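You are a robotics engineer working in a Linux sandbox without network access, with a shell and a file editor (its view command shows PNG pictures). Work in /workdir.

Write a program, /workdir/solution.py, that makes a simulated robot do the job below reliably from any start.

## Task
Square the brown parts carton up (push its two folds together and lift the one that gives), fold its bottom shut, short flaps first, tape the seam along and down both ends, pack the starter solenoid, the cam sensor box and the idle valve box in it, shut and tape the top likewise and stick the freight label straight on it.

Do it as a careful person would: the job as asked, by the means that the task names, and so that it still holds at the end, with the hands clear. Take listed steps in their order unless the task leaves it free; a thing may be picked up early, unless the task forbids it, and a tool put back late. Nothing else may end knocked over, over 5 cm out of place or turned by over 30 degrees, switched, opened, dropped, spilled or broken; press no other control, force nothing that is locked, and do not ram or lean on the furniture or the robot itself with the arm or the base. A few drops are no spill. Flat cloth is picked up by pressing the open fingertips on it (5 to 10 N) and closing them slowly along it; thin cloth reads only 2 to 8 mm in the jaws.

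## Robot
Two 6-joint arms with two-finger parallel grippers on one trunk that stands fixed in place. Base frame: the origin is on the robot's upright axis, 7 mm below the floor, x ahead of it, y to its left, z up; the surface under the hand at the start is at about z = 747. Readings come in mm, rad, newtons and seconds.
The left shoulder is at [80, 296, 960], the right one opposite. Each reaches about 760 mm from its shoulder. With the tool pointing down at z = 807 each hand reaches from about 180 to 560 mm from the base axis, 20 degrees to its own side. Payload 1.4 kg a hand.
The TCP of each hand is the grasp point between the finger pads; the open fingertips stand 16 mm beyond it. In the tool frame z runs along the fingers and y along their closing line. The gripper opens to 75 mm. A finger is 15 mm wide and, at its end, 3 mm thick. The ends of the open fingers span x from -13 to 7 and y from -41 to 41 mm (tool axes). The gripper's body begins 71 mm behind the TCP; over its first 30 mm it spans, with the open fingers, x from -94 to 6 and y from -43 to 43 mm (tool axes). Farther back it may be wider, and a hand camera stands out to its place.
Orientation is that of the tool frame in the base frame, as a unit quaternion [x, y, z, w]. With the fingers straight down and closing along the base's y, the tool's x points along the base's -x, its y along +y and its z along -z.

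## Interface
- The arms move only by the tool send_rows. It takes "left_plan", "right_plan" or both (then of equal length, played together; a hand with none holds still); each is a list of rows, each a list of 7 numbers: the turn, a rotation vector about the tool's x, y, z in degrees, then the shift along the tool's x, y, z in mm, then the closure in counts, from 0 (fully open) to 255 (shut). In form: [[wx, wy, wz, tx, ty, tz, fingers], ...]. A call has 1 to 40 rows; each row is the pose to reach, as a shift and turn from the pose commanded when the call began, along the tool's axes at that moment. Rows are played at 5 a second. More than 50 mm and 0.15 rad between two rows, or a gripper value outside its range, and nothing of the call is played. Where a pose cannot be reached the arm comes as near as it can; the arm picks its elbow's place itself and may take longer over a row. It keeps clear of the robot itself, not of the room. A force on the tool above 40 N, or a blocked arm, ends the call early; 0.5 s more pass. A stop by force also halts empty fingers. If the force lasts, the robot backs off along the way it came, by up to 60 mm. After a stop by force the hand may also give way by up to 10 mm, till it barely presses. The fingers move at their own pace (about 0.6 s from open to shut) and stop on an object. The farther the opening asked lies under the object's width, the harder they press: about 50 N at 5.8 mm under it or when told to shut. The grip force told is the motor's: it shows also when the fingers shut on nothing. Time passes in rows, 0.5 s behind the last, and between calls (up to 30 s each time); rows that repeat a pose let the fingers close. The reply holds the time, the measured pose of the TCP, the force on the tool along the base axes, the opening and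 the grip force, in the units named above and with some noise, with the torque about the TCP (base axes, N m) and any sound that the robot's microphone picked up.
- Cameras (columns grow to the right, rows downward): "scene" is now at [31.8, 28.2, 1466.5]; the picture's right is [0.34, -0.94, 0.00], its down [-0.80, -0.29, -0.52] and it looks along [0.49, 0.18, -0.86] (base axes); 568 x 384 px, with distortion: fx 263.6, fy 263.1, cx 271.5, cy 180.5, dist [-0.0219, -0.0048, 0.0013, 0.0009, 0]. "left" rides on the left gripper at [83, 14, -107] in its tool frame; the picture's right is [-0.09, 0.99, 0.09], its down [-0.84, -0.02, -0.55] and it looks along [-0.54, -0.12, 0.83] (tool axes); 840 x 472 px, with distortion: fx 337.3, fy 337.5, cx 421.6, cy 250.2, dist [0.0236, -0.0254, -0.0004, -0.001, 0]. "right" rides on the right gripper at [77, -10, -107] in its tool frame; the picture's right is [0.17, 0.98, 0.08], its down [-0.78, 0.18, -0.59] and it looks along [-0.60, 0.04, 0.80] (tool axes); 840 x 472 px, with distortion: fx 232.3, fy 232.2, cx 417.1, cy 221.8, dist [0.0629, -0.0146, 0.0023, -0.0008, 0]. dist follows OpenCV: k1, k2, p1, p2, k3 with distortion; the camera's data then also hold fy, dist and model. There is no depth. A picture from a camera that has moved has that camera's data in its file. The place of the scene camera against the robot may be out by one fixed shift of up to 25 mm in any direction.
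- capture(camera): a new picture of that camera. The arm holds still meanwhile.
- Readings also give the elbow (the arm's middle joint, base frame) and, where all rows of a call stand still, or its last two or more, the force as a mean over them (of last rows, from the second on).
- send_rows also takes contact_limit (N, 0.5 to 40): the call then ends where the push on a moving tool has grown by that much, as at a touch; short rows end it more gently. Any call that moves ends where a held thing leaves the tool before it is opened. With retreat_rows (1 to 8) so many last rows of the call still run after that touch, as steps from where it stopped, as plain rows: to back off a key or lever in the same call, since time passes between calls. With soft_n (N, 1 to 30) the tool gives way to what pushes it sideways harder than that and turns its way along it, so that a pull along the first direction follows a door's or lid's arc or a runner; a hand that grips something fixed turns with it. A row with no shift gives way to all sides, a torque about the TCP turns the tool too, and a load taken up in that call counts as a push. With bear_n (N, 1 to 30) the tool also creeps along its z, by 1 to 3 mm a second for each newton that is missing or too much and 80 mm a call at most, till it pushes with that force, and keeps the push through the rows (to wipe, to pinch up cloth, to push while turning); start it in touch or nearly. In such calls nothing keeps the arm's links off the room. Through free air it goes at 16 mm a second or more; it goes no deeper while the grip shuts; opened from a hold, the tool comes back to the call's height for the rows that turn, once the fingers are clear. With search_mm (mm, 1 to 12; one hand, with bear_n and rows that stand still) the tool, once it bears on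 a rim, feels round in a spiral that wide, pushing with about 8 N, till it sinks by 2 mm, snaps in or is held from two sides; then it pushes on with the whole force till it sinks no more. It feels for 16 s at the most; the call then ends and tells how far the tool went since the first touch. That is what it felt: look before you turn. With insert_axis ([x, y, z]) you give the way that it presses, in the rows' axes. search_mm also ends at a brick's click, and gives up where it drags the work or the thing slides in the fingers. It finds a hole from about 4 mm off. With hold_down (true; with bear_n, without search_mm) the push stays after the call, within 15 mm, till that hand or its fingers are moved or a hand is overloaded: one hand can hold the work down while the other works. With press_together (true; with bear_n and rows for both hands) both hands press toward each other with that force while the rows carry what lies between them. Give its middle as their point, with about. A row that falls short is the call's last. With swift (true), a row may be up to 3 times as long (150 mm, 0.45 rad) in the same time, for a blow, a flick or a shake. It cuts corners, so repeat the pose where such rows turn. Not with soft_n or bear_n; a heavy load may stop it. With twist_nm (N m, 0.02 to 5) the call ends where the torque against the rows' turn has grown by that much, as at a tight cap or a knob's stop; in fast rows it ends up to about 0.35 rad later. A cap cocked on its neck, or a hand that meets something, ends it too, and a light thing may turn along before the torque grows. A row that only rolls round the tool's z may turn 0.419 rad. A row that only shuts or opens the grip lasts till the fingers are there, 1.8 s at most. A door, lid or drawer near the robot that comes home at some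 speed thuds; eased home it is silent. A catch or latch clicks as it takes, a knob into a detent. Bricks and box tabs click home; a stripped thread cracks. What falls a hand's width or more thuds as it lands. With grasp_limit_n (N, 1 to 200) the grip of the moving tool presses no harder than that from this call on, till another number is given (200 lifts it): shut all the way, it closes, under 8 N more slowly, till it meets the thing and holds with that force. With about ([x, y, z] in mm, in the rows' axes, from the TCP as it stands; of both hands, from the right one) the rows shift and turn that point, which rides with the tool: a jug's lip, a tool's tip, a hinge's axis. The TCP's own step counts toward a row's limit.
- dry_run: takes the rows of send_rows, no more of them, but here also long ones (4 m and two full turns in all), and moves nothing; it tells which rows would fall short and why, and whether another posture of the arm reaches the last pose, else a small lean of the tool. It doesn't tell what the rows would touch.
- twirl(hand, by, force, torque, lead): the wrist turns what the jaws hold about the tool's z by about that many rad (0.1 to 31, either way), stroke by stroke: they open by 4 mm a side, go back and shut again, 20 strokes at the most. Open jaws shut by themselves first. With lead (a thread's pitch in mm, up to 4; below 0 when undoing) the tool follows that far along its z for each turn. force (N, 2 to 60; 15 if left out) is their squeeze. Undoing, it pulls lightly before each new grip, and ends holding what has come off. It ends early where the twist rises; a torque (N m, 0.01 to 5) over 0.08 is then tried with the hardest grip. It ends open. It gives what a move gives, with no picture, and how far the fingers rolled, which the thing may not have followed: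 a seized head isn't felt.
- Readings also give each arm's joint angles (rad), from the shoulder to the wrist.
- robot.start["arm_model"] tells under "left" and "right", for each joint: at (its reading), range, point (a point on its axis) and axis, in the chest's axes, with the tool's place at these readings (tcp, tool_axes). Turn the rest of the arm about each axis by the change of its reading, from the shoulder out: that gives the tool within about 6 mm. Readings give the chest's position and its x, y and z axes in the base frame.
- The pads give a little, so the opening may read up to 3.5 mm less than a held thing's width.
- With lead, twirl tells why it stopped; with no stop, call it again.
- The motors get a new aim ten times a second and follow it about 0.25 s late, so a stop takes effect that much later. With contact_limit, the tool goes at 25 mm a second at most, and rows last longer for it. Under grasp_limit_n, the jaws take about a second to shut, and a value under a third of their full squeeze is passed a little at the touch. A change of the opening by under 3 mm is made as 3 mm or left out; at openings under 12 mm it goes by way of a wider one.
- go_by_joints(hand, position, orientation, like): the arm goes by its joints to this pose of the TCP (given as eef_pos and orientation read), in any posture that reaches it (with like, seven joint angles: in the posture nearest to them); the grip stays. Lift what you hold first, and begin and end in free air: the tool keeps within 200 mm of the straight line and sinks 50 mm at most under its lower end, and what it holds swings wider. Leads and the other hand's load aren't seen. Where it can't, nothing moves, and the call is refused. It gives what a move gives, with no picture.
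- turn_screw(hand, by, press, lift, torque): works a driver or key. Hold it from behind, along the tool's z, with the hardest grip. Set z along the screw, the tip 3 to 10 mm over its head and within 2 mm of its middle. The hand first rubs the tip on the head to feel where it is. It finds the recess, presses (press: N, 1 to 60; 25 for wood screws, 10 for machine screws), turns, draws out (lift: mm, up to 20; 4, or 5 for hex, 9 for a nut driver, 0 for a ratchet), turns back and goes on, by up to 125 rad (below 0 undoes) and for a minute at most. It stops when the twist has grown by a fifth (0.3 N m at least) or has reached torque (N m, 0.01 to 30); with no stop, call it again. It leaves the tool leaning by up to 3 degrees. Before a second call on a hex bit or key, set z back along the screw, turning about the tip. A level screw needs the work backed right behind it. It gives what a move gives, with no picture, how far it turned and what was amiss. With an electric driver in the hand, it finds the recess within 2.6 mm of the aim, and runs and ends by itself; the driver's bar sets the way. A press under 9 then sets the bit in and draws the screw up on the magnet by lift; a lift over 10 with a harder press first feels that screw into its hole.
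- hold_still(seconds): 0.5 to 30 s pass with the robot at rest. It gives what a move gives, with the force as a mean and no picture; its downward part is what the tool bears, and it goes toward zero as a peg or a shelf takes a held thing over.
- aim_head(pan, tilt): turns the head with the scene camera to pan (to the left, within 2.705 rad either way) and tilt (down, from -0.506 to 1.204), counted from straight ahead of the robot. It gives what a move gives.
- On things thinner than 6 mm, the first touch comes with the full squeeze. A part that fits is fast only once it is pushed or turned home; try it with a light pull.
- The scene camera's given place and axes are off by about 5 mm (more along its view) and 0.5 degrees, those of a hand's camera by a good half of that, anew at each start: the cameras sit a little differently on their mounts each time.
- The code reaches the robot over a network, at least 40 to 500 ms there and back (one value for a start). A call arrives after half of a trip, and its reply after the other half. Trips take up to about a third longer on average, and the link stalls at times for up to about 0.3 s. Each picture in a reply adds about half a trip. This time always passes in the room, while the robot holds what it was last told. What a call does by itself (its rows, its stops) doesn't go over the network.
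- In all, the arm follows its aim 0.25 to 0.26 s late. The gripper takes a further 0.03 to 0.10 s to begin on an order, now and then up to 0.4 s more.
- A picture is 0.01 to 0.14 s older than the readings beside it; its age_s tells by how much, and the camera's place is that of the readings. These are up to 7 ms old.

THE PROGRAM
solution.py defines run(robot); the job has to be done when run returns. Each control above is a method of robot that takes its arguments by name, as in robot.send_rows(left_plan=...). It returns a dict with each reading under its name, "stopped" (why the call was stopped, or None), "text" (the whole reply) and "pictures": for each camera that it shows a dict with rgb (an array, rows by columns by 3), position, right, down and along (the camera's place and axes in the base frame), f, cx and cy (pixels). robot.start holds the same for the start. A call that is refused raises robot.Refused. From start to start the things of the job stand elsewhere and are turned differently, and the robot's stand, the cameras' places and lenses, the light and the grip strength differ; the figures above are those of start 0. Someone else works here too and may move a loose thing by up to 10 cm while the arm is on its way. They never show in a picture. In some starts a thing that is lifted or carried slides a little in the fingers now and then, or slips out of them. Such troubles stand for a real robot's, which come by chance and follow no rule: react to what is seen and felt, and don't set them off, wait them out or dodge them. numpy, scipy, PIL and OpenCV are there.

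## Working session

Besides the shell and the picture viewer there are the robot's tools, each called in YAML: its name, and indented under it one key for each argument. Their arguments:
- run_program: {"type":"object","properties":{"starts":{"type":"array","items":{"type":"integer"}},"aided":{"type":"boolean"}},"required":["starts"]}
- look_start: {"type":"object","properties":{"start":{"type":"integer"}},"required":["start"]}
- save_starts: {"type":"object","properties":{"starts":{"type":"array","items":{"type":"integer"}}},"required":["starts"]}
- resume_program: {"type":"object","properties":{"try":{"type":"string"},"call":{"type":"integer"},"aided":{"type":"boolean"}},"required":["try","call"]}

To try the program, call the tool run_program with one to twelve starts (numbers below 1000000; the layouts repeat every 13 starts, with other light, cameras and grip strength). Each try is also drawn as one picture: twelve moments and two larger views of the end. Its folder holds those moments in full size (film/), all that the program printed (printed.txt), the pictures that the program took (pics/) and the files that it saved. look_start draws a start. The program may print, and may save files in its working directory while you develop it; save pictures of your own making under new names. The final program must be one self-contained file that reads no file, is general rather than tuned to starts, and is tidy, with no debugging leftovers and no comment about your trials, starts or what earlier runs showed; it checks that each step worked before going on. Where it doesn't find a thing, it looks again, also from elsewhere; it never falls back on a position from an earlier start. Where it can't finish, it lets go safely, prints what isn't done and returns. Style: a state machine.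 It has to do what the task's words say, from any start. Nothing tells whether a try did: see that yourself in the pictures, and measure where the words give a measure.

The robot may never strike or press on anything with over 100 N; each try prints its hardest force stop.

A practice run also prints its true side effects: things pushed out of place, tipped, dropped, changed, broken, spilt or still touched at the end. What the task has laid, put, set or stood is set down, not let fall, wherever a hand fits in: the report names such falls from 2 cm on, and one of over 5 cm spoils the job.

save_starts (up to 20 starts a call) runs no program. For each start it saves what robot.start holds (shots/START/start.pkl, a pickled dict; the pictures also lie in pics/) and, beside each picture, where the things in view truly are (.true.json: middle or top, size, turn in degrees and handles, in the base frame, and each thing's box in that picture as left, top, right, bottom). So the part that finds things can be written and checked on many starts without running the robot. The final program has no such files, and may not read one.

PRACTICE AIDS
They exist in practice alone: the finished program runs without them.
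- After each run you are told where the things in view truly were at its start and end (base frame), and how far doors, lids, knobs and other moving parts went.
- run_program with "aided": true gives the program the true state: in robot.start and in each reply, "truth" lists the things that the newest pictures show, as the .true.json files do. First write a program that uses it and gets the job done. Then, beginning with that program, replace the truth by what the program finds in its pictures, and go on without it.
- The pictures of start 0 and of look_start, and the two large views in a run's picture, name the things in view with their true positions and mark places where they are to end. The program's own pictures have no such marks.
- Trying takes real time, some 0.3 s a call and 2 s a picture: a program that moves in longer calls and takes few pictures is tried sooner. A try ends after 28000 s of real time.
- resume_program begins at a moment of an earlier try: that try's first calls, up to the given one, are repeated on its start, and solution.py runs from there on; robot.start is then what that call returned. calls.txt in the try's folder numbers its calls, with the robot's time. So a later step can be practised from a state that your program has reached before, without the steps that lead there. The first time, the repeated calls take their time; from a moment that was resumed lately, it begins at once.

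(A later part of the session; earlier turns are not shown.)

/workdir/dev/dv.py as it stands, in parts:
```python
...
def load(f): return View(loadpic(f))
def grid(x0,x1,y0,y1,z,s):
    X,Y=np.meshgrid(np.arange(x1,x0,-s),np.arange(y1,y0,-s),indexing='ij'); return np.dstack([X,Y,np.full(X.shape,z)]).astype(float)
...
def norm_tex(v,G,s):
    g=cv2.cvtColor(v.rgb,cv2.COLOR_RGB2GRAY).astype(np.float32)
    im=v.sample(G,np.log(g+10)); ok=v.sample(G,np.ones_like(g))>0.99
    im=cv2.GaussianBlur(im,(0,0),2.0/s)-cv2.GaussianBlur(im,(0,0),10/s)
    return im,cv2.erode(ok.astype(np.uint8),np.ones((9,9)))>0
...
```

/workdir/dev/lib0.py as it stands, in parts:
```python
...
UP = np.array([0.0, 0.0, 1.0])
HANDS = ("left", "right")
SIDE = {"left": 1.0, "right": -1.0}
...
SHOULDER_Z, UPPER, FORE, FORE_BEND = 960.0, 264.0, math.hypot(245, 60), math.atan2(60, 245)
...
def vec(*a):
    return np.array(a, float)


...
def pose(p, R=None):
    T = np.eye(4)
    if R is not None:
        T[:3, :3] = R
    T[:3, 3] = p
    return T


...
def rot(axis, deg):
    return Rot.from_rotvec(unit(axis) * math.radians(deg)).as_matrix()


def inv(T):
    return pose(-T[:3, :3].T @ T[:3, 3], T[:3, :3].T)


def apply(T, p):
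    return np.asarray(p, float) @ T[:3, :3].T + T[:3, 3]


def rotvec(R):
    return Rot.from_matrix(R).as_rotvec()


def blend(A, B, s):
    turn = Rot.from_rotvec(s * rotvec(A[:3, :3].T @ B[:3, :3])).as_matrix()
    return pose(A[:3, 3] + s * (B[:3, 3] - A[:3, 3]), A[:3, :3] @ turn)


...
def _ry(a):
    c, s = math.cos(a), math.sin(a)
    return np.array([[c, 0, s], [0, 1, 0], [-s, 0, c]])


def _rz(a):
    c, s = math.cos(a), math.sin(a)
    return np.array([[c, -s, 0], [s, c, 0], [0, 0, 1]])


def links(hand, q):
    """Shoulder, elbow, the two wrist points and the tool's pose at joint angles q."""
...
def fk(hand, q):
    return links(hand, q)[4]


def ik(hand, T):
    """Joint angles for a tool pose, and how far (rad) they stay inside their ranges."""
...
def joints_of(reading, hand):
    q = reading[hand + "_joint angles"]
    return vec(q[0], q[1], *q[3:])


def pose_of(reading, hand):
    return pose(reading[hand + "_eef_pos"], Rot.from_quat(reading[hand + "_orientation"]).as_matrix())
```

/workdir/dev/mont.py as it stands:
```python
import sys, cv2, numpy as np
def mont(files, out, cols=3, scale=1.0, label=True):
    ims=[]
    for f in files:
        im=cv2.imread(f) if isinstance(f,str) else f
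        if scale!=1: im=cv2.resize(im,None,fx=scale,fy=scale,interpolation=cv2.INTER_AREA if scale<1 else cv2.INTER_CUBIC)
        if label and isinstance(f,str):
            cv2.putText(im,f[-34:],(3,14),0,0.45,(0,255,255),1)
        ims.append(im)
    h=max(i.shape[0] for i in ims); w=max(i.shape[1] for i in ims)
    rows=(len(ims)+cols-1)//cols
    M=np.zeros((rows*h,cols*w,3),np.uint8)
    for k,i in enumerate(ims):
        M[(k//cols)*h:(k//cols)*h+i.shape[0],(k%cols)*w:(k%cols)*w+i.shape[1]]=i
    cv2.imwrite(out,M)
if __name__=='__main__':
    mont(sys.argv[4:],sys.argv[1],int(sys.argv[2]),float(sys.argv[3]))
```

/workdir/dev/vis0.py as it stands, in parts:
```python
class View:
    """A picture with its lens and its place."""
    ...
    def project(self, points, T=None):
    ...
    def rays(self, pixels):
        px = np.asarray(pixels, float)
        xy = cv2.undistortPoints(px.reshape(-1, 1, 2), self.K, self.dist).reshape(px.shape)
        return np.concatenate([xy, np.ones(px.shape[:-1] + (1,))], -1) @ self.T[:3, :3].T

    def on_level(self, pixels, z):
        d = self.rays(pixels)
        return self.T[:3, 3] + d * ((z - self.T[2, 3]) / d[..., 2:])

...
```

run_program:
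  starts: [8,1,17]
  aided: true

```text
start 8: the program ran to its end; ended at 300 s after 154 calls; force stops 0; side effects: none; picture: runs/005_start8/film.png
truly, at the start (base frame, mm): brown parts carton middle [378.0, -123.0, 734.0], turned -96.0 degrees; starter solenoid middle [320.0, 281.0, 756.0], turned 68.0 degrees; brown parts carton inside top [334.0, -118.0, 816.0], turned -96.0 degrees; cam sensor box middle [309.0, 148.0, 752.0], turned 46.0 degrees; idle valve box middle [412.0, 137.0, 757.0], turned 110.0 degrees; freight label middle [549.0, 137.0, 808.0], turned -69.0 degrees; brown parts carton left wall middle [382.0, -88.0, 741.0], turned to 2.0 degrees (shut 90.0, open 0.0); brown parts carton front bottom flap middle [287.0, -113.0, 734.0], turned to 0.0 degrees (shut 90.0, open 0.0); brown parts carton left bottom flap middle [295.0, -79.0, 741.0], turned to 0.0 degrees (shut 90.0, open 0.0); brown parts carton back wall middle [362.0, -282.0, 744.0], turned to 178.0 degrees (shut 90.0, open 0.0); brown parts carton front top flap middle [469.0, -132.0, 734.0], turned to 0.0 degrees (shut 90.0, open 0.0); brown parts carton left top flap middle [469.0, -97.0, 741.0], turned to 0.0 degrees (shut 90.0, open 0.0); brown parts carton back bottom flap middle [271.0, -272.0, 744.0], turned to 0.0 degrees (shut 90.0, open 0.0); brown parts carton back top flap middle [453.0, -291.0, 744.0], turned to 0.0 degrees (shut 90.0, open 0.0); label feeder middle [574.0, 146.0, 770.0], turned -69.0 degrees; red tape gun middle [470.0, -464.0, 761.0], turned -20.0 degrees
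truly, at the end (base frame, mm): brown parts carton middle [378.0, -123.0, 734.0], turned -96.0 degrees; starter solenoid middle [320.0, 281.0, 756.0], turned 68.0 degrees; brown parts carton inside top [334.0, -118.0, 816.0], turned -96.0 degrees; cam sensor box middle [309.0, 148.0, 752.0], turned 46.0 degrees; idle valve box middle [412.0, 137.0, 757.0], turned 110.0 degrees; freight label middle [549.0, 137.0, 808.0], turned -69.0 degrees; brown parts carton right bottom flap middle [271.0, -308.0, 737.0], turned to -0.0 degrees (shut 90.0, open 0.0); brown parts carton back bottom flap middle [271.0, -272.0, 744.0], turned to 0.0 degrees (shut 90.0, open 0.0); brown parts carton right wall middle [358.0, -317.0, 737.0], turned to 2.0 degrees (shut 90.0, open 0.0); red tape gun middle [470.0, -464.0, 761.0], turned -20.0 degrees
truly, parts that move: brown parts carton left wall turns from 90 (shut) to 0 (open) degrees: 2 at the start, 2 to 2 on the way, 2 at the end; brown parts carton front bottom flap turns from 90 (shut) to 0 (open) degrees: 0 at the start, 0 to 0 on the way, 0 at the end; brown parts carton left bottom flap turns from 90 (shut) to 0 (open) degrees: 0 at the start, 0 to 0 on the way, 0 at the end; brown parts carton back wall turns from 90 (shut) to 0 (open) degrees: 178 at the start, 178 to 178 on the way, 178 at the end; brown parts carton front top flap turns from 90 (shut) to 0 (open) degrees: 0 at the start, 0 to 0 on the way, 0 at the end; brown parts carton left top flap turns from 90 (shut) to 0 (open) degrees: 0 at the start, 0 to 0 on the way, 0 at the end; brown parts carton back bottom flap turns from 90 (shut) to 0 (open) degrees: 0 at the start, 0 to 0 on the way, 0 at the end; brown parts carton back top flap turns from 90 (shut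) to 0 (open) degrees: 0 at the start, 0 to 0 on the way, 0 at the end
['stopped', 'text', 'taken', 'truth', 'pictures'] ['stopped', 'text', 'clock', 'left_eef_pos', 'left_orientation', 'left_ft_force', 'left_mean force', 'left_moment', 'left_opening', 'left_grip_force', 'left_joint angles', 'left_elbow', 'right_eef_pos', 'right_orientation', 'right_ft_force', 'right_mean force', 'right_moment', 'right_opening', 'right_grip_force', 'right_joint angles', 'right_elbow', "right joints allow a turn about the tool's z of", 'chest position', 'chest axes', 'head pan, tilt', 'truth', 'pictures']

start 1: the program ran to its end; ended at 298 s after 154 calls; force stops 0; side effects: none; picture: runs/005_start1/film.png
truly, at the start (base frame, mm): starter solenoid middle [403.0, 139.0, 761.0], turned -6.0 degrees; brown parts carton inside top [469.0, -158.0, 821.0], turned -121.0 degrees; cam sensor box middle [401.0, 310.0, 757.0], turned 66.0 degrees; idle valve box middle [541.0, 74.0, 762.0], turned 10.0 degrees; freight label middle [493.0, 260.0, 812.0], turned -98.0 degrees; brown parts carton front bottom flap middle [429.0, -134.0, 739.0], turned to 0.0 degrees (shut 90.0, open 0.0); brown parts carton left bottom flap middle [450.0, -106.0, 746.0], turned to 0.0 degrees (shut 90.0, open 0.0); brown parts carton back bottom flap middle [347.0, -272.0, 748.0], turned to 0.0 degrees (shut 90.0, open 0.0); label feeder middle [518.0, 257.0, 775.0], turned -98.0 degrees; brown parts carton right bottom flap middle [333.0, -304.0, 742.0], turned to -0.0 degrees (shut 90.0, open 0.0); brown parts carton left wall middle [525.0, -151.0, 746.0], turned to 2.0 degrees (shut 90.0, open 0.0); brown parts carton back wall middle [426.0, -318.0, 748.0], turned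 to 178.0 degrees (shut 90.0, open 0.0); brown parts carton left top flap middle [601.0, -195.0, 746.0], turned to 0.0 degrees (shut 90.0, open 0.0); brown parts carton front top flap middle [586.0, -228.0, 739.0], turned to 0.0 degrees (shut 90.0, open 0.0); brown parts carton back top flap middle [504.0, -365.0, 748.0], turned to 0.0 degrees (shut 90.0, open 0.0)
truly, at the end (base frame, mm): starter solenoid middle [403.0, 139.0, 761.0], turned -6.0 degrees; brown parts carton inside top [469.0, -158.0, 821.0], turned -121.0 degrees; cam sensor box middle [401.0, 310.0, 757.0], turned 66.0 degrees; idle valve box middle [541.0, 74.0, 762.0], turned 10.0 degrees; freight label middle [493.0, 260.0, 812.0], turned -98.0 degrees; red tape gun middle [402.0, -538.0, 766.0], turned 16.0 degrees; alternator middle [-108.0, 836.0, 850.0], turned 99.0 degrees; brown parts carton right bottom flap middle [333.0, -304.0, 742.0], turned to -0.0 degrees (shut 90.0, open 0.0); brown parts carton right wall middle [408.0, -349.0, 742.0], turned to 2.0 degrees (shut 90.0, open 0.0)
truly, parts that move: brown parts carton front bottom flap turns from 90 (shut) to 0 (open) degrees: 0 at the start, 0 to 0 on the way, 0 at the end; brown parts carton left bottom flap turns from 90 (shut) to 0 (open) degrees: 0 at the start, 0 to 0 on the way, 0 at the end; brown parts carton back bottom flap turns from 90 (shut) to 0 (open) degrees: 0 at the start, 0 to 0 on the way, 0 at the end; brown parts carton right bottom flap turns from 90 (shut) to 0 (open) degrees: -0 at the start, -0 to -0 on the way, -0 at the end; brown parts carton left wall turns from 90 (shut) to 0 (open) degrees: 2 at the start, 2 to 2 on the way, 2 at the end; brown parts carton back wall turns from 90 (shut)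 to 0 (open) degrees: 178 at the start, 178 to 178 on the way, 178 at the end; brown parts carton left top flap turns from 90 (shut) to 0 (open) degrees: 0 at the start, 0 to 0 on the way, 0 at the end; brown parts carton front top flap turns from 90 (shut) to 0 (open) degrees: 0 at the start, 0 to 0 on the way, 0 at the end
['stopped', 'text', 'taken', 'truth', 'pictures'] ['stopped', 'text', 'clock', 'left_eef_pos', 'left_orientation', 'left_ft_force', 'left_mean force', 'left_moment', 'left_opening', 'left_grip_force', 'left_joint angles', 'left_elbow', 'right_eef_pos', 'right_orientation', 'right_ft_force', 'right_mean force', 'right_moment', 'right_opening', 'right_grip_force', 'right_joint angles', 'right_elbow', "right joints allow a turn about the tool's z of", 'chest position', 'chest axes', 'head pan, tilt', 'truth', 'pictures']

start 17: the program ran to its end; ended at 309 s after 154 calls; force stops 0; side effects: none; picture: runs/005_start17/film.png
truly, at the start (base frame, mm): brown parts carton middle [457.0, -135.0, 747.0], turned -73.0 degrees; starter solenoid middle [523.0, 266.0, 768.0], turned 67.0 degrees; brown parts carton inside top [414.0, -147.0, 828.0], turned -73.0 degrees; cam sensor box middle [398.0, 67.0, 767.0], turned -36.0 degrees; idle valve box middle [515.0, 100.0, 772.0], turned -178.0 degrees; freight label middle [692.0, 113.0, 820.0], turned -83.0 degrees; brown parts carton left bottom flap middle [363.0, -126.0, 753.0], turned to 0.0 degrees (shut 90.0, open 0.0); brown parts carton front bottom flap middle [369.0, -161.0, 747.0], turned to 0.0 degrees (shut 90.0, open 0.0); brown parts carton left wall middle [447.0, -101.0, 753.0], turned to 2.0 degrees (shut 90.0, open 0.0); brown parts carton back bottom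 flap middle [415.0, -314.0, 756.0], turned to 0.0 degrees (shut 90.0, open 0.0); brown parts carton back wall middle [502.0, -288.0, 756.0], turned to 178.0 degrees (shut 90.0, open 0.0); brown parts carton left top flap middle [530.0, -76.0, 753.0], turned to 0.0 degrees (shut 90.0, open 0.0); brown parts carton front top flap middle [544.0, -109.0, 747.0], turned to 0.0 degrees (shut 90.0, open 0.0); brown parts carton back top flap middle [590.0, -262.0, 756.0], turned to 0.0 degrees (shut 90.0, open 0.0)
truly, at the end (base frame, mm): brown parts carton middle [457.0, -135.0, 747.0], turned -73.0 degrees; starter solenoid middle [523.0, 266.0, 768.0], turned 67.0 degrees; brown parts carton inside top [414.0, -147.0, 828.0], turned -73.0 degrees; cam sensor box middle [398.0, 67.0, 767.0], turned -36.0 degrees; idle valve box middle [515.0, 100.0, 772.0], turned -178.0 degrees; freight label middle [692.0, 113.0, 820.0], turned -83.0 degrees; alternator middle [-78.0, 827.0, 852.0], turned 101.0 degrees; brown parts carton right bottom flap middle [428.0, -346.0, 750.0], turned to -0.0 degrees (shut 90.0, open 0.0); brown parts carton back bottom flap middle [415.0, -314.0, 756.0], turned to 0.0 degrees (shut 90.0, open 0.0)
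truly, parts that move: brown parts carton left bottom flap turns from 90 (shut) to 0 (open) degrees: 0 at the start, 0 to 0 on the way, 0 at the end; brown parts carton front bottom flap turns from 90 (shut) to 0 (open) degrees: 0 at the start, 0 to 0 on the way, 0 at the end; brown parts carton left wall turns from 90 (shut) to 0 (open) degrees: 2 at the start, 2 to 2 on the way, 2 at the end; brown parts carton back bottom flap turns from 90 (shut) to 0 (open) degrees: 0 at the start, 0 to 0 on the way, 0 at the end; brown parts carton back wall turns from 90 (shut) to 0 (open) degrees: 178 at the start, 178 to 178 on the way, 178 at the end; brown parts carton left top flap turns from 90 (shut) to 0 (open) degrees: 0 at the start, 0 to 0 on the way, 0 at the end; brown parts carton front top flap turns from 90 (shut) to 0 (open) degrees: 0 at the start, 0 to 0 on the way, 0 at the end; brown parts carton back top flap turns from 90 (shut) to 0 (open) degrees: 0 at the start, 0 to 0 on the way, 0 at the end
['stopped', 'text', 'taken', 'truth', 'pictures'] ['stopped', 'text', 'clock', 'left_eef_pos', 'left_orientation', 'left_ft_force', 'left_mean force', 'left_moment', 'left_opening', 'left_grip_force', 'left_joint angles', 'left_elbow', 'right_eef_pos', 'right_orientation', 'right_ft_force', 'right_mean force', 'right_moment', 'right_opening', 'right_grip_force', 'right_joint angles', 'right_elbow', "right joints allow a turn about the tool's z of", 'chest position', 'chest axes', 'head pan, tilt', 'truth', 'pictures']
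```

```bash
cd /workdir; cat >> dev/lib0.py <<'E'


def joint_axes(hand, q):
    """A point on each joint's axis, the axes, and the tool's pose."""
    s = SIDE[hand]
    shoulder, elbow, pitch, wrist, T = links(hand, q)
    R = _rz(-s * q[0])
    across = R[:, 1]
    swing = R @ _ry(q[1] + q[2] + q[3] - math.pi)[:, 0]
    points = np.array([vec(60, 300 * s, SHOULDER_Z), shoulder, elbow, pitch, wrist, wrist])
    return points, np.array([-s * UP, across, across, across, s * swing, -s * T[:3, 2]]), T


def torques(hand, q, force, at=None, moment=(0, 0, 0)):
    """Joint torques (N m) that put a force (N) on the point `at`, the TCP if none is given."""
    points, axes, T = joint_axes(hand, q)
    arm = (T[:3, 3] if at is None else at) - points
    return np.sum(axes * (np.cross(arm / 1000, force) + moment), 1)
E
cat > /tmp/t.py <<'E'
for f in ('lib0','vis0','dv'): exec(open(f'dev/{f}.py').read())
for s in (8,1,17):
    log=pickle.load(open(f'runs/005_start{s}/log.pkl','rb'))
    for h in HANDS:
        L=[l for l in log if l['cam']==h]
        dq=np.array([l['q']-joints_of(l['move'],h) for l in L]); 
        tau=np.array([torques(h,l['q'],l['move'][h+'_mean force'],moment=l['move'][h+'_moment']) for l in L])
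        dirn=np.sign(np.diff([l['q'] for l in L],axis=0))
        print(s,h,'dq mean',dq.mean(0)*1000,'std',dq.std(0)*1000,'dir',(dq[1:]*dirn).mean(0)*1000)
        print('   tau std',tau.std(0),'corr',vec(*[np.corrcoef(dq[:,j],tau[:,j])[0,1] for j in range(6)]),'k',vec(*[np.polyfit(dq[:,j],tau[:,j],1)[0] for j in range(6)]))
        e=np.array([fk(h,l['q'])[:3,3]-l['move'][h+'_eef_pos'] for l in L]); print('   pos err',e.mean(0),e.std(0), 'fk-read',np.std([fk(h,joints_of(l['move'],h))[:3,3]-l['move'][h+'_eef_pos'] for l in L],0),'ik-q',1000*np.std([ik(h,pose_of(l['move'],h))[0]-joints_of(l['move'],h) for l in L],0))
        M=[inv(pose_of(l['move'],h))@View(l['r']['pictures'][h]).T for l in L]; print('   mount sd',np.std([m[:3,3] for m in M],0),np.degrees(np.std([rotvec(m[:3,:3]) for m in M],0)))
print(dq[:10]*1000)
E
python3 /tmp/t.py
```

```text
8 left dq mean [-0.23  1.27 -1.81 -0.08 -0.09  0.72] std [2.51 6.33 9.28 6.02 3.66 4.31] dir [1.13 2.67 3.78 0.87 3.08 3.24]
   tau std [0.13 0.16 0.38 0.27 0.04 0.05] corr [-0.27  0.03  0.02 -0.21 -0.22 -0.31] k [-13.39   0.78   1.    -9.51  -2.62  -3.35]
   pos err [ 0.37 -0.12  0.23] [1.04 0.88 1.6 ] fk-read [0.24 0.27 0.28] ik-q [0.65 1.11 1.8  1.59 1.12 1.18]
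   mount sd [0.18 0.2  0.17] [0.07 0.07 0.05]
8 right dq mean [ 0.72 -0.46 -0.03 -0.22  0.39  1.59] std [2.78 6.81 8.41 4.84 3.26 4.03] dir [1.61 4.84 1.3  0.94 2.11 2.96]
   tau std [0.16 0.17 0.36 0.28 0.05 0.05] corr [-0.04  0.2  -0.02 -0.27 -0.41  0.02] k [ -2.05   4.87  -0.89 -16.04  -5.68   0.18]
   pos err [-0.21  0.23  0.19] [1.1  1.   1.49] fk-read [0.25 0.23 0.34] ik-q [0.75 1.44 2.27 1.52 1.02 0.95]
   mount sd [0.15 0.18 0.15] [0.06 0.09 0.06]
1 left dq mean [-0.48  0.85 -1.06 -0.36  0.41 -0.48] std [2.08 5.   5.24 5.06 3.43 3.86] dir [1.36 4.13 1.44 2.21 2.08 2.64]
   tau std [0.13 0.18 0.39 0.3  0.05 0.06] corr [ 0.16  0.22 -0.34  0.4  -0.13 -0.21] k [ 10.09   8.08 -24.93  23.55  -1.77  -3.05]
   pos err [0.3  0.19 0.24] [0.74 0.64 1.47] fk-read [0.2  0.27 0.36] ik-q [0.73 1.21 1.86 1.64 1.13 1.05]
   mount sd [0.24 0.19 0.18] [0.05 0.09 0.05]
1 right dq mean [-0.17  0.15 -0.17 -0.47  0.08 -0.02] std [2.69 4.67 5.47 4.43 3.83 4.15] dir [0.89 3.26 1.47 1.54 2.59 3.22]
   tau std [0.15 0.22 0.43 0.33 0.05 0.05] corr [ 0.05  0.46 -0.21 -0.37 -0.43 -0.29] k [  2.74  21.92 -16.12 -27.63  -5.1   -3.68]
   pos err [ 0.13  0.1  -0.04] [0.92 0.98 1.37] fk-read [0.27 0.24 0.29] ik-q [0.66 1.4  2.49 1.97 0.83 1.18]
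   mount sd [0.19 0.19 0.18] [0.06 0.06 0.04]
17 left dq mean [-0.09  1.97 -3.15  1.59  0.35 -0.2 ] std [2.79 6.34 8.19 5.9  3.77 4.71] dir [1.42 4.59 1.87 1.36 3.08 3.1 ]
   tau std [0.13 0.17 0.33 0.26 0.05 0.05] corr [-0.2   0.04 -0.16 -0.08  0.05 -0.39] k [-9.28  1.12 -6.55 -3.47  0.68 -4.51]
   pos err [ 0.32 -0.02  0.15] [0.99 0.86 1.73] fk-read [0.24 0.27 0.27] ik-q [0.72 1.   1.53 1.53 1.06 1.01]
   mount sd [0.17 0.17 0.17] [0.05 0.05 0.05]
17 right dq mean [ 0.61  0.07 -1.31  1.03 -0.14  0.04] std [3.52 7.16 9.36 6.61 3.91 4.94] dir [ 1.29  5.32  3.87 -0.46  2.62  3.07]
   tau std [0.12 0.17 0.4  0.3  0.05 0.05] corr [ 0.14  0.58 -0.38  0.26 -0.03 -0.02] k [  5.04  13.51 -16.36  11.5   -0.41  -0.23]
   pos err [-0.19  0.18  0.2 ] [1.03 0.99 1.57] fk-read [0.27 0.31 0.32] ik-q [0.78 1.19 1.66 1.52 1.33 1.15]
   mount sd [0.16 0.2  0.17] [0.05 0.07 0.04]
[[ -6.3    9.9  -12.88  13.09  -7.55  -6.02]
 [ -1.35  -2.51  -3.42   1.34   5.75   3.31]
 [  4.99  -4.04   4.05  -0.81   4.24   2.12]
 [ -6.43   0.83  -3.7   -0.69  -5.74  -2.11]
 [  1.05   6.8  -12.88   9.41   2.51   2.62]
 [ -4.75  -2.78  -0.21  -1.18  -8.63  -7.39]
 [ -1.71  -6.59   4.1    3.7    3.67  -1.36]
 [  4.19  -6.21   1.27  -3.45   1.18   8.06]
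 [ -4.39   6.84   0.62  -2.53  -1.76  -1.38]
 [  2.32  -0.12  -5.7   -0.2    3.25  -5.1 ]]
```

```bash
cd /workdir; cat >> dev/dv.py <<'E'
def matches(v,ref,A,G,s,S,thr=0.55):
    h=int(24/s); S=int(S/s); B,ob=norm_tex(v,G,s); Ap=cv2.copyMakeBorder(A,S,S,S,S,cv2.BORDER_CONSTANT); P=[];Q=[]
    for i in range(h,G.shape[0]-h,h):
        for j in range(h,G.shape[1]-h,h):
            d=G[i,j]-v.T[:3,3]
            if not ob[i-h:i+h,j-h:j+h].all() or -d[2]<0.4*np.linalg.norm(d): continue
            m=cv2.matchTemplate(Ap[i-h:i+h+2*S,j-h:j+h+2*S],B[i-h:i+h,j-h:j+h],cv2.TM_CCOEFF_NORMED)
            _,mx,_,(b,a)=cv2.minMaxLoc(m)
            if mx<thr or not(0<a<2*S and 0<b<2*S): continue
            da=0.5*(m[a-1,b]-m[a+1,b])/(m[a-1,b]-2*mx+m[a+1,b]); db=0.5*(m[a,b-1]-m[a,b+1])/(m[a,b-1]-2*mx+m[a,b+1])
            P.append(G[i,j]-s*vec(a-S+da,b-S+db,0)); Q.append(G[i,j])
    return np.array(P),np.array(Q)
def register2(v,ref,z,s=2.0):
    G=grid(200,850,-750,450,z,s); A,oa=norm_tex(ref,G,s); A=np.clip(A,-.1,.1)
    for S,tol in ((70,5),(12,2),(6,1.2)):
        P,Q=matches(v,ref,A,G,s,S,0.5 if S>20 else 0.7)
        if len(P)<12: return None
        H,inl=cv2.findHomography(Q[:,:2],P[:,:2],cv2.RANSAC,tol,maxIters=5000)
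        if H is None or inl.sum()<12: return None
        inl=inl.ravel()>0; P=P[inl]; px=v.project(Q[inl]); T0=v.T.copy()
        mk=lambda x: T0@pose(x[:3],Rot.from_rotvec(np.radians(x[3:])).as_matrix())
        r=least_squares(lambda x:np.r_[(v.project(P,mk(x))-px).ravel(),x[:3]/30],np.zeros(6),loss='cauchy'); v.T=mk(r.x)
    return ref.project(P),px
E
cat > /tmp/t.py <<'E'
for f in ('lib0','vis0','dv'): exec(open(f'dev/{f}.py').read())
import time
for s,z in ((8,732.4),(1,737.3),(17,745)):
    t=time.time()
    log=pickle.load(open(f'runs/005_start{s}/log.pkl','rb')); ref=View(log[2]['r']['pictures']['scene']); out=[]; prev=None
    for l in log[3:]:
        h=l['cam']; v=View(l['r']['pictures'][h]); T0=v.T.copy(); m=register2(v,ref,z)
        dirn=np.sign(l['q']-prev) if prev is not None else np.zeros(6); prev=l['q']
        if m and len(m[0])>25:
            v.rgb=None; out.append(dict(h=h,v=v,T0=T0,tcp=pose_of(l['move'],h),q=joints_of(l['move'],h),a=m[0],b=m[1],dirn=dirn))
    print(s,len(out),[len(o['a']) for o in out],time.time()-t)
    ref.rgb=None
    pickle.dump((ref,z,out),open(f'/tmp/cal{s}.pkl','wb'))
E
python3 /tmp/t.py
```

```text
8 72 [201, 161, 83, 145, 308, 297, 131, 178, 187, 177, 177, 150, 59, 138, 190, 99, 29, 265, 89, 164, 194, 223, 162, 186, 236, 76, 134, 162, 98, 265, 222, 110, 204, 188, 202, 257, 166, 112, 188, 135, 170, 168, 81, 209, 203, 227, 118, 174, 267, 117, 75, 207, 164, 139, 76, 161, 166, 199, 173, 158, 181, 124, 114, 322, 150, 148, 171, 158, 51, 92, 316, 182] 33.2494592666626
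1 72 [116, 100, 105, 182, 154, 216, 76, 141, 113, 111, 99, 94, 114, 109, 212, 167, 95, 217, 68, 94, 188, 181, 122, 129, 151, 69, 115, 136, 31, 238, 238, 56, 136, 59, 120, 146, 167, 102, 244, 104, 220, 212, 100, 144, 260, 172, 157, 190, 155, 59, 111, 176, 174, 180, 84, 162, 167, 130, 201, 187, 185, 188, 234, 192, 278, 175, 196, 133, 93, 85, 251, 176] 35.60325527191162
17 72 [127, 129, 74, 90, 166, 185, 56, 123, 166, 95, 131, 95, 65, 73, 220, 133, 56, 246, 94, 74, 135, 202, 116, 251, 169, 60, 55, 117, 58, 291, 203, 65, 162, 170, 150, 166, 96, 131, 134, 90, 171, 134, 82, 124, 222, 129, 62, 84, 166, 42, 96, 85, 195, 140, 72, 159, 151, 118, 133, 117, 174, 122, 141, 196, 169, 77, 76, 133, 109, 47, 297, 102] 33.766589403152466
```

```bash
cd /workdir; cat > dev/fitcal.py <<'E'
for f in ('lib0','vis0','dv'): exec(open(f'dev/{f}.py').read())
def grav(h,q):
    sh,el,pi,wr,T=links(h,q); t=np.zeros(6)
    for m,p,n in ((1.3,(sh+el)/2,2),(0.95,(el+pi)/2,3),(0.45,(pi+wr)/2,4),(0.4,wr,5),(0.75,apply(T,[-44,0,-95]),6)):
        t[:n]+=torques(h,q,vec(0,0,-9.81*m),p)[:n]
    return t
def P6(x): return pose(x[:3],Rot.from_rotvec(np.radians(x[3:6])).as_matrix())
SIG=dict(off=[5]*6,mount=[3,3,3,.5,.5,.5],base=[8,8,8,1,1,1],flex=[1,1,1,3,3,3],back=[.5]*6,gback=[1]*6,scale=[2]*6,tool=[10,10,10,5,5,5])
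def fit(s,keys,show=True):
    ref,z,out=pickle.load(open(f'/tmp/cal{s}.pkl','rb')); T0=ref.T.copy()
    for o in out:
        o['g']=grav(o['h'],o['q']); o['qq']=ik(o['h'],o['tcp'])[0]; k=np.linspace(0,len(o['a'])-1,30).astype(int); o['ray']=ref.rays(o['a'][k]); o['b']=o['b'][k]
    mount={h:blend(*[inv(o['tcp'])@o['T0'] for o in out if o['h']==h][:2],.5) for h in HANDS}
    for o in out: o['qq']=ik(o['h'],o['T0']@inv(mount[o['h']]))[0]
    sig=np.r_[[15,15,15,.6,.6,.6],np.tile(np.concatenate([SIG[k] for k in keys]),2)]
    def unpack(x): return {h:{k:x[6+6*(i*len(keys)+j):][:6] for j,k in enumerate(keys)} for i,h in enumerate(HANDS)}
    Z=np.zeros(6)
    def tool(o,p):
        q=o['qq']+np.radians(p.get('off',Z)+p.get('flex',Z)*o['g']+p.get('back',Z)*o['dirn']+p.get('gback',Z)*np.tanh(o['g']/0.05)+p.get('scale',Z)*(o['qq']-vec(0,.6,1.4,1,1.57,0)))
        B=pose([60,300*SIDE[o['h']],920])
        return B@P6(p.get('base',Z))@inv(B)@fk(o['h'],q)@P6(p.get('tool',Z))
    def res(x):
        p=unpack(x); R=P6(x)[:3,:3]; c=T0[:3,3]+x[:3]; r=[]
        for o in out:
            d=o['ray']@R.T; P=c+d*((z-c[2])/d[:,2:])
            r.append((o['v'].project(P,tool(o,p[o['h']])@mount[o['h']]@P6(p[o['h']].get('mount',Z)))-o['b']).ravel())
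        return np.concatenate(r+[x/sig])
    r=least_squares(res,np.zeros(len(sig)),loss='soft_l1',max_nfev=12); p=unpack(r.x)
    print(s,keys,'rms px',np.sqrt(np.mean(r.fun[:-len(sig)]**2)).round(2),'scene',r.x[:6])
    if show:
        for h in HANDS:
            for k in keys: print('    ',h,k,p[h][k])
            E=np.array([np.r_[(A:=tool(o,p[h]))[:3,3]-o['tcp'][:3,3],np.degrees(rotvec(A[:3,:3]@o['tcp'][:3,:3].T))] for o in out if o['h']==h]); print('     err',E.mean(0),E.std(0))
if __name__=='__main__':
    for keys in (['off','mount'],['off','mount','tool'],['off','mount','flex'],['off','mount','flex','base'],['off','mount','flex','gback','back'],['off','mount','flex','scale']):
        fit(8,keys,False)
    fit(8,list(SIG))
E
time python3 dev/fitcal.py
```

```text
8 ['off', 'mount'] rms px 1.92 scene [ 8.63  3.22 -6.14  0.03  0.11 -0.6 ]
8 ['off', 'mount', 'tool'] rms px 1.84 scene [ 9.13  3.49 -6.41  0.03  0.16 -0.5 ]
8 ['off', 'mount', 'flex'] rms px 1.97 scene [ 6.5   2.07 -5.03  0.1   0.17 -0.68]
8 ['off', 'mount', 'flex', 'base'] rms px 1.56 scene [ 5.01  1.65 -4.05  0.13  0.   -1.08]
8 ['off', 'mount', 'flex', 'gback', 'back'] rms px 2.71 scene [ 0.97  0.34 -0.63  0.35 -0.26 -0.55]
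8 ['off', 'mount', 'flex', 'scale'] rms px 2.42 scene [ 1.56  1.03 -0.54  0.21  0.2  -1.13]
8 ['off', 'mount', 'base', 'flex', 'back', 'gback', 'scale', 'tool'] rms px 1.71 scene [ 0.52  0.31 -0.2   0.36 -0.29 -0.95]
     left off [-0.13 -0.48 -0.06 -1.22  1.09  2.81]
     left mount [-0.57 -0.25 -0.4   0.67  0.33 -1.65]
     left base [-0.41  0.23 -0.13  0.95 -0.9   0.13]
     left flex [-0.    0.09 -0.44 -0.41  0.26  0.  ]
     left back [-0.14 -0.02  0.03 -0.   -0.03 -0.2 ]
     left gback [ 0.   -0.48 -0.06  0.12  0.01 -0.  ]
     left scale [ 1.2   0.74  0.9  -0.85 -0.44  0.04]
     left tool [ 0.51 -0.53 -0.1  -0.29 -0.21 -2.4 ]
     err [10.17 -4.55 18.86 -0.77 -4.17  4.82] [3.38 6.92 4.38 2.04 1.37 0.49]
     right off [-0.64 -0.58 -0.3  -0.89 -0.01 -0.1 ]
     right mount [-0.12  0.15 -0.01 -0.35 -0.22  0.06]
     right base [-0.11 -0.54 -0.08 -0.11 -0.29 -0.64]
     right flex [ 0.    0.03 -0.14  0.12  0.14  0.  ]
     right back [-0.12 -0.    0.02  0.01 -0.    0.01]
     right gback [-0.   -0.58 -0.3  -0.03  0.17  0.  ]
     right scale [ 0.82  0.8   0.48 -0.52 -0.24 -0.  ]
     right tool [-0.11 -0.12 -0.11 -0.09  0.   -0.  ]
     err [ 8.27 -3.28 15.81  1.22 -3.32 -0.84] [2.9  3.63 3.04 1.07 0.46 0.25]
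real	0m45.230s
user	0m53.322s
sys	0m0.172s
```

```bash
cd /workdir; cat >> dev/vis0.py <<'E'


def refine(residuals, x, spread, rounds=6, prior=None, soft=1.0):
    """Robust Gauss-Newton; `spread` is how far each unknown is expected to lie from `prior`."""
    x, spread = np.array(x, float), np.asarray(spread, float)
    prior = np.zeros(len(x)) if prior is None else np.array(prior, float)
    for _ in range(rounds):
        r = residuals(x)
        J = np.column_stack([(residuals(x + 1e-3 * e) - r) / 1e-3 for e in np.diag(spread)])
        w = 1 / (1 + (r / max(soft, 1.5 * np.median(np.abs(r)))) ** 2)
        step = np.linalg.solve(J.T @ (J * w[:, None]) + np.eye(len(x)), J.T @ (w * r) + (x - prior) / spread)
        x -= step * spread
        if np.abs(step).max() < 2e-3:
            break
    return x
E
sed -i 's/r=least_squares(res,np.zeros(len(sig)),loss=.soft_l1.,max_nfev=12); p=unpack(r.x)/import types; x=refine(lambda x:res(x)[:-len(sig)],np.zeros(len(sig)),sig,7); r=types.SimpleNamespace(x=x,fun=res(x)); p=unpack(x)/' dev/fitcal.py; time python3 dev/fitcal.py
```

```text
8 ['off', 'mount'] rms px 1.58 scene [20.89 13.08 -8.51 -0.52  0.8  -0.8 ]
8 ['off', 'mount', 'tool'] rms px 1.58 scene [20.9  13.06 -8.49 -0.52  0.8  -0.8 ]
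8 ['off', 'mount', 'flex'] rms px 1.39 scene [ 18.83  12.14 -11.74  -0.45   0.76  -0.85]
8 ['off', 'mount', 'flex', 'base'] rms px 1.17 scene [ 14.89   9.88 -15.13  -0.43   0.31  -0.28]
8 ['off', 'mount', 'flex', 'gback', 'back'] rms px 1.3 scene [ 21.37  13.32 -12.36  -0.49   0.78  -0.87]
8 ['off', 'mount', 'flex', 'scale'] rms px 1.37 scene [ 21.93  12.38 -13.83  -0.48   0.84  -0.91]
8 ['off', 'mount', 'base', 'flex', 'back', 'gback', 'scale', 'tool'] rms px 1.09 scene [ 17.94  10.71 -18.06  -0.48   0.42  -0.3 ]
     left off [-0.29  1.32  0.11 -4.58  1.1   3.77]
     left mount [-0.28  0.16  0.16 -0.01  0.   -0.02]
     left base [-7.77 -1.99 -2.78 -0.04 -1.42  0.01]
     left flex [ 0.   -0.09  0.11 -0.03  0.07  0.  ]
     left back [-0.11 -0.02 -0.01 -0.   -0.06 -0.  ]
     left gback [ 0.    0.05 -0.01  0.03  0.07  0.  ]
     left scale [-0.03  0.89 -0.41 -0.57 -0.26 -0.01]
     left tool [-2.24 -3.29  0.61 -0.09  0.15 -3.18]
     err [ 7.27 -5.01  3.91 -2.12 -3.57  6.79] [4.63 6.04 4.25 2.09 1.8  0.52]
     right off [ 0.23  0.49  0.34 -3.39 -0.    0.07]
     right mount [-0.02  0.55  0.07 -0.04 -0.    0.  ]
     right base [ 2.69 -1.09 -1.33 -0.02 -0.45 -0.  ]
     right flex [ 0.   -0.09  0.11  0.07  2.87  0.  ]
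     right back [-0.11 -0.01  0.01  0.    0.   -0.01]
     right gback [0.   0.03 0.03 0.02 0.13 0.  ]
     right scale [ 0.06  0.91 -0.39 -0.34  1.2   0.02]
     right tool [-5.03 -0.13 -3.6   0.05 -0.29  0.1 ]
     err [11.    3.73  5.56  1.16 -3.14  0.05] [4.03 4.98 2.63 1.   0.47 0.16]
real	0m28.782s
user	0m33.743s
sys	0m0.047s
```

```bash
cd /workdir; cat > /tmp/t.py <<'E'
exec(open('dev/fitcal.py').read().split("if __name__")[0])
for s in (8,1,17):
    ref,z,out=pickle.load(open(f'/tmp/cal{s}.pkl','rb'))
    E=[];A=[];B=[]
    for o in out:
        P=ref.on_level(o['a'],z); E.append(o['v'].project(P)-o['b']); A.append(P); B.append(o['v'].on_level(o['b'],z)-P)
    print('floor',np.sqrt(np.mean(np.concatenate(E)**2)),'mm',np.sqrt(np.mean(np.concatenate(B)[:,:2]**2)))
    if s!=8:
        fit(s,['off','mount'],False); fit(s,['off','mount','base'],False); fit(s,list(SIG))
E
time python3 /tmp/t.py
```

```text
floor 0.3187707597786368 mm 0.5088910197442559
floor 0.2950697338155709 mm 0.47465538346672687
1 ['off', 'mount'] rms px 1.78 scene [-9.51 -0.39 -7.93  0.55  0.81  3.39]
1 ['off', 'mount', 'base'] rms px 1.62 scene [-12.63   3.3   -7.17   0.39   0.32   0.82]
1 ['off', 'mount', 'base', 'flex', 'back', 'gback', 'scale', 'tool'] rms px 1.46 scene [-10.38   3.02 -13.27   0.4    0.43   0.78]
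     left off [-1.18 -0.53  0.84  3.28 -1.75 -0.56]
     left mount [ 0.07  0.07 -0.04 -0.01  0.    0.  ]
     left base [15.06  1.07 -3.25  0.16 -0.54  0.05]
     left flex [ 0.    0.08 -0.06  0.39  0.6   0.  ]
     left back [-0.09 -0.03  0.01  0.   -0.03  0.01]
     left gback [ 0.   -0.02  0.03  0.14  0.08  0.  ]
     left scale [-0.03 -0.17 -0.09 -0.04  0.03 -0.  ]
     left tool [-0.4   0.75 -0.84 -0.05 -0.11  0.57]
     err [ 2.08  9.8  -4.98  0.23  3.48 -0.21] [3.03 5.19 3.82 1.47 0.58 0.31]
     right off [ 0.92 -2.3   0.91 -5.9  -0.31 -0.3 ]
     right mount [ 0.29  0.03 -0.02  0.    0.03 -0.01]
     right base [-12.17  -1.9   -0.44  -0.38  -0.61   0.04]
     right flex [ 0.    0.28 -0.1   0.15  3.57  0.  ]
     right back [-0.11 -0.   -0.01  0.    0.01  0.03]
     right gback [ 0.   -0.09  0.04  0.02  0.16  0.  ]
     right scale [ 0.05 -1.49  0.1   0.21  1.78  0.01]
     right tool [ 0.2   3.23 -0.5  -0.05  0.19 -0.91]
     err [ 0.87 14.19  4.08  1.6  -5.06  2.15] [5.21 5.68 4.57 1.42 0.8  0.15]
floor 0.3162428147434805 mm 0.528358877974063
17 ['off', 'mount'] rms px 1.02 scene [-16.33 -14.98  -4.89   0.68   0.59  -0.42]
17 ['off', 'mount', 'base'] rms px 0.77 scene [-16.24 -12.22  -9.72   0.65   0.13  -0.14]
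17 ['off', 'mount', 'base', 'flex', 'back', 'gback', 'scale', 'tool'] rms px 0.54 scene [-13.07 -11.13 -13.39   0.58   0.29  -0.15]
     left off [-0.17  0.08  0.44  0.01  0.25 -0.98]
     left mount [-0.03  0.25 -0.22 -0.02 -0.01  0.01]
     left base [-0.77 -1.08 -1.79 -0.03 -1.09  0.02]
     left flex [0.   0.05 0.01 0.31 0.33 0.  ]
     left back [-0.11 -0.01  0.01  0.02 -0.04  0.  ]
     left gback [0.   0.01 0.02 0.11 0.07 0.  ]
     left scale [ 0.11  0.09  0.   -0.08 -0.07 -0.02]
     left tool [-0.47 -0.51 -3.69 -0.21 -0.13  0.97]
     err [-4.23  2.05  2.02  1.15 -0.52 -1.51] [1.5  1.16 1.34 0.52 0.49 0.19]
     right off [-0.25 -0.43  1.17  0.13 -0.69 -2.08]
     right mount [-0.07  0.03 -0.1  -0.01  0.01 -0.02]
     right base [ 4.46  4.28 -0.1  -0.05 -0.64 -0.03]
     right flex [ 0.    0.06 -0.02  0.3   2.67  0.  ]
     right back [-0.09 -0.02  0.   -0.01 -0.01 -0.04]
     right gback [ 0.   -0.01  0.06  0.11  0.14  0.  ]
     right scale [ 0.05 -0.13 -0.07  0.01  1.17  0.03]
     right tool [ 0.26 -0.82 -1.12  0.08 -0.23 -1.92]
     err [-1.1   1.19 -2.23 -1.    0.16  3.47] [2.08 2.39 1.28 0.97 1.19 0.25]
real	0m28.073s
user	0m32.148s
sys	0m0.109s
```

```bash
cd /workdir; cat > /tmp/t.py <<'E'
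exec(open('dev/fitcal.py').read().split("if __name__")[0])
for s,xs in ((1,[-10.38,3.02,-13.27,0.4,0.43,0.78]),):
    ref,z,out=pickle.load(open(f'/tmp/cal{s}.pkl','rb'))
    ref.T=pose(ref.T[:3,3]+xs[:3],P6(vec(*xs))[:3,:3]@ref.T[:3,:3])
    rows=[]
    for o in out:
        P=ref.on_level(o['a'],z); v=o['v']; T0=v.T.copy()
        x=refine(lambda x:(v.project(P,T0@P6(x))-o['b']).ravel(),np.zeros(6),[50,50,50,9,9,9]); Tt=T0@P6(x)@inv(o['T0'])@o['tcp']
        rows.append(np.r_[SIDE[o['h']],o['q'],np.degrees(ik(o['h'],Tt)[0]-o['q']),Tt[:3,3]-o['tcp'][:3,3],np.degrees(rot(UP,np.degrees(o['q'][0])*SIDE[o['h']])@rotvec(Tt[:3,:3]@o['tcp'][:3,:3].T))])
    rows=np.array(rows)
    for sd in (-1,):
        r=rows[rows[:,0]==sd]; r=r[np.argsort(r[:,2]+r[:,3]+r[:,4])]
        for a in r[::2]: print(a[1:7],a[7:13].round(1),a[13:16].round(0),a[16:].round(1))
E
time python3 /tmp/t.py
```

```text
[ 0.37  0.26  1.58  0.72  1.29 -1.53] [ 2.1 -3.5  5.2 -7.2  1.2 -0.8] [-2. 14. 11.] [-1.3 -5.7  2. ]
[0.62 0.45 1.01 1.15 1.58 1.61] [ 2.7 -2.2  3.  -6.1  1.1 -0.4] [-4. 21. 12.] [-1.  -5.4  2.4]
[0.25 0.21 1.5  0.93 1.25 1.05] [ 1.1 -2.1  3.  -6.4 -0.3 -1.6] [ 5. 10.  7.] [-0.4 -6.1  2.5]
[ 0.13 -0.09  1.74  1.03  1.74 -0.7 ] [ 2.1 -3.6  3.6 -5.6  0.7 -0.3] [ 5. 11.  7.] [-0.7 -5.4  2. ]
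[ 0.7  -0.13  1.58  1.27  1.87 -1.34] [ 3.5 -3.   3.  -4.8  1.4  0.9] [-5. 16.  7.] [-0.8 -5.1  2. ]
[ 0.64 -0.06  1.96  0.83  1.45  0.24] [ 3.9 -2.6  2.2 -5.3  1.8  0.8] [-3. 20.  6.] [-1.  -5.6  2.4]
[ 0.72  0.    1.41  1.38  1.34 -0.16] [ 3.9 -3.   3.4 -6.4  1.5  1.3] [-5. 19.  3.] [-0.7 -5.8  2.2]
[0.38 0.25 1.93 0.62 1.84 1.87] [ 1.3 -1.   3.4 -8.6  0.6 -1.3] [10. 13.  2.] [-0.9 -6.   2.3]
[0.57 0.7  1.13 0.98 1.73 0.85] [ 2.2 -2.6  4.4 -6.8  0.7 -0.3] [-0. 20.  5.] [-0.6 -4.9  2.2]
[ 0.77  0.55  1.43  0.87  1.95 -1.16] [ 2.5 -2.8  5.3 -7.3  1.2 -0. ] [-7. 17.  1.] [-1.  -4.7  2. ]
[-0.27 -0.04  1.96  0.97  1.08  0.94] [ 0.8 -2.5  1.4 -4.5 -0.2 -1.7] [7. 2. 7.] [-0.2 -6.4  2.4]
[ 0.12  0.07  1.95  0.9   2.2  -0.34] [ 1.8 -2.9  3.6 -5.7  0.2 -0.3] [ 6.  9. -0.] [-0.2 -5.   1.9]
[ 0.69  0.04  1.82  1.09  2.15 -0.2 ] [ 3.3 -1.8  2.6 -4.5  1.   1.6] [-2. 19. -2.] [-0.5 -4.6  1.9]
[0.74 0.44 1.44 1.14 1.57 0.46] [ 3.  -2.   3.3 -6.6  1.   0.7] [-3. 22. -2.] [-0.7 -5.3  2.1]
[0.05 0.01 1.91 1.12 1.2  0.22] [ 2.  -3.2  2.6 -5.3  0.4 -0.6] [7. 8. 1.] [-0.3 -6.2  2.3]
[ 0.07  0.05  2.    1.    1.66 -1.62] [ 1.3 -4.   4.  -5.7  0.2 -1.2] [7. 7. 4.] [-0.4 -5.7  2.5]
[-0.11  0.25  1.86  1.02  1.76 -1.74] [ 0.8 -4.   4.7 -6.7  0.2 -1.8] [7. 4. 4.] [-0.2 -5.6  2.5]
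[-0.15  0.21  1.68  1.29  1.08 -0.87] [-0.9 -1.1  3.  -6.  -0.5 -4.2] [ 13.  -7. -10.] [ 0.5 -6.1  2.7]
real	0m0.797s
user	0m0.832s
sys	0m0.077s
```

```bash
cd /workdir; sed -i "s/    print(s,keys,'rms px',np.sqrt(np.mean(r.fun\[:-len(sig)\]\*\*2)).round(2),'scene',r.x\[:6\])/    per=np.sqrt((r.fun[:-len(sig)].reshape(len(out),-1)**2).mean(1)); print(s,keys,'per-image pct',np.percentile(per,[25,50,75,90,100]),'scene',r.x[:6])/" dev/fitcal.py; cat > /tmp/t.py <<'E'
exec(open('dev/fitcal.py').read().split("if __name__")[0])
for s in (8,1,17):
    fit(s,['off'],False); fit(s,['off','base'],True); fit(s,['off','base','tool'],s==1);  fit(s,['off','base','tool','flex'],False); fit(s,['off','base','tool','flex','back','gback'],False)
E
time python3 /tmp/t.py
```

```text
8 ['off'] per-image pct [1.19 1.49 3.86 4.47 5.27] scene [16.01 14.12 -7.98 -0.7   0.23 -0.62]
8 ['off', 'base'] per-image pct [1.04 1.61 2.69 3.21 4.33] scene [12.8  17.26 -1.   -1.08  0.31 -0.3 ]
     left off [-0.55  0.74  0.23 -5.11  1.07  6.98]
     left base [-8.13  1.26  2.74 -0.08 -1.17 -0.08]
     err [ 9.41 -1.38  8.84 -2.5  -3.9   6.96] [3.94 7.17 4.64 2.09 1.79 0.48]
     right off [-0.09 -0.79 -0.24 -3.14 -0.16 -0.26]
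     right base [ 4.63 -6.35 21.8  -1.11  1.25 -0.09]
     err [17.49 -1.07 20.26  0.61 -2.42  0.1 ] [1.54 3.86 2.66 1.2  0.5  0.05]
8 ['off', 'base', 'tool'] per-image pct [0.48 0.66 0.96 2.08 3.93] scene [15.6  10.3  -9.15 -0.43  0.34 -0.27]
8 ['off', 'base', 'tool', 'flex'] per-image pct [0.45 0.64 0.87 1.9  3.59] scene [ 14.88   9.85 -15.19  -0.43   0.31  -0.28]
8 ['off', 'base', 'tool', 'flex', 'back', 'gback'] per-image pct [0.3  0.37 0.63 1.35 3.7 ] scene [ 18.06  11.04 -14.34  -0.49   0.42  -0.28]
1 ['off'] per-image pct [1.09 1.59 2.47 3.42 5.04] scene [ -7.36  -3.11 -11.73   0.66   0.79   3.25]
1 ['off', 'base'] per-image pct [0.95 1.35 2.   2.97 5.32] scene [-10.01  -1.53 -11.81   0.69   0.33   0.78]
     left off [-1.14  0.37 -0.46  3.97 -1.75 -0.95]
     left base [15.39  1.78 -0.99  0.72 -0.34  0.01]
     err [ 4.29  8.34 -2.67  0.59  3.46 -0.14] [2.68 4.56 4.29 1.45 0.52 0.32]
     right off [ 0.37  1.15  0.15 -6.04 -0.82 -1.66]
     right base [-12.7   -1.7   -0.45  -0.22  -1.13   0.1 ]
     err [ 3.52 11.74  2.69  1.88 -5.19  2.18] [4.71 6.72 4.51 1.27 0.89 0.12]
1 ['off', 'base', 'tool'] per-image pct [0.52 0.69 1.14 2.66 5.97] scene [-12.65   3.29  -7.19   0.39   0.32   0.82]
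     left off [-1.24  0.55 -0.09  3.68 -1.75 -0.5 ]
     left base [16.24  2.63 -4.39  0.32 -0.58  0.04]
     left tool [ 1.11  1.54 -5.29  0.   -0.12  0.59]
     err [ 3.53 12.03 -1.85  0.29  3.37 -0.13] [3.06 4.03 3.89 1.54 0.56 0.32]
     right off [ 0.86  1.07 -0.25 -5.91 -0.41 -0.3 ]
     right base [-12.68  -3.54   2.33  -0.39  -0.79   0.04]
     right tool [ 1.56  3.64 -2.1   0.06  0.21 -0.99]
     err [ 1.97 13.4   7.52  1.57 -5.14  2.19] [5.73 6.79 4.82 1.39 0.75 0.12]
1 ['off', 'base', 'tool', 'flex'] per-image pct [0.45 0.65 0.91 2.67 5.85] scene [-12.75   2.5  -13.1    0.41   0.33   0.79]
1 ['off', 'base', 'tool', 'flex', 'back', 'gback'] per-image pct [0.31 0.41 0.77 2.5  5.76] scene [-10.64   3.12 -12.54   0.39   0.4    0.79]
17 ['off'] per-image pct [0.91 1.35 1.73 2.38 4.13] scene [-15.32 -11.86  -7.93   0.49   0.36  -0.58]
17 ['off', 'base'] per-image pct [0.7  1.04 1.61 1.9  3.78] scene [-14.83  -8.48  -8.58   0.32   0.05  -0.16]
     left off [-0.27  0.18 -0.24  0.38  0.15 -1.82]
     left base [-1.03  1.56  0.83  0.41 -0.76 -0.07]
     err [-1.37  3.5   3.85  1.07 -0.84 -1.39] [1.46 0.74 1.55 0.37 0.47 0.17]
     right off [-0.28  0.51  0.16  0.56 -0.76 -3.99]
     right base [ 5.09  0.64  4.79 -0.47 -0.61 -0.01]
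     err [ 2.49 -0.81  2.2  -1.21  0.09  3.48] [1.96 1.83 1.94 0.96 1.16 0.23]
17 ['off', 'base', 'tool'] per-image pct [0.46 0.65 0.79 1.07 1.8 ] scene [-16.27 -12.24  -9.71   0.65   0.12  -0.14]
17 ['off', 'base', 'tool', 'flex'] per-image pct [0.4  0.58 0.79 1.03 1.6 ] scene [-15.63 -12.79 -14.14   0.69   0.15  -0.15]
17 ['off', 'base', 'tool', 'flex', 'back', 'gback'] per-image pct [0.31 0.37 0.52 0.73 1.76] scene [-12.21 -11.35 -12.94   0.58   0.32  -0.15]
real	0m51.152s
user	1m1.345s
sys	0m0.125s
```

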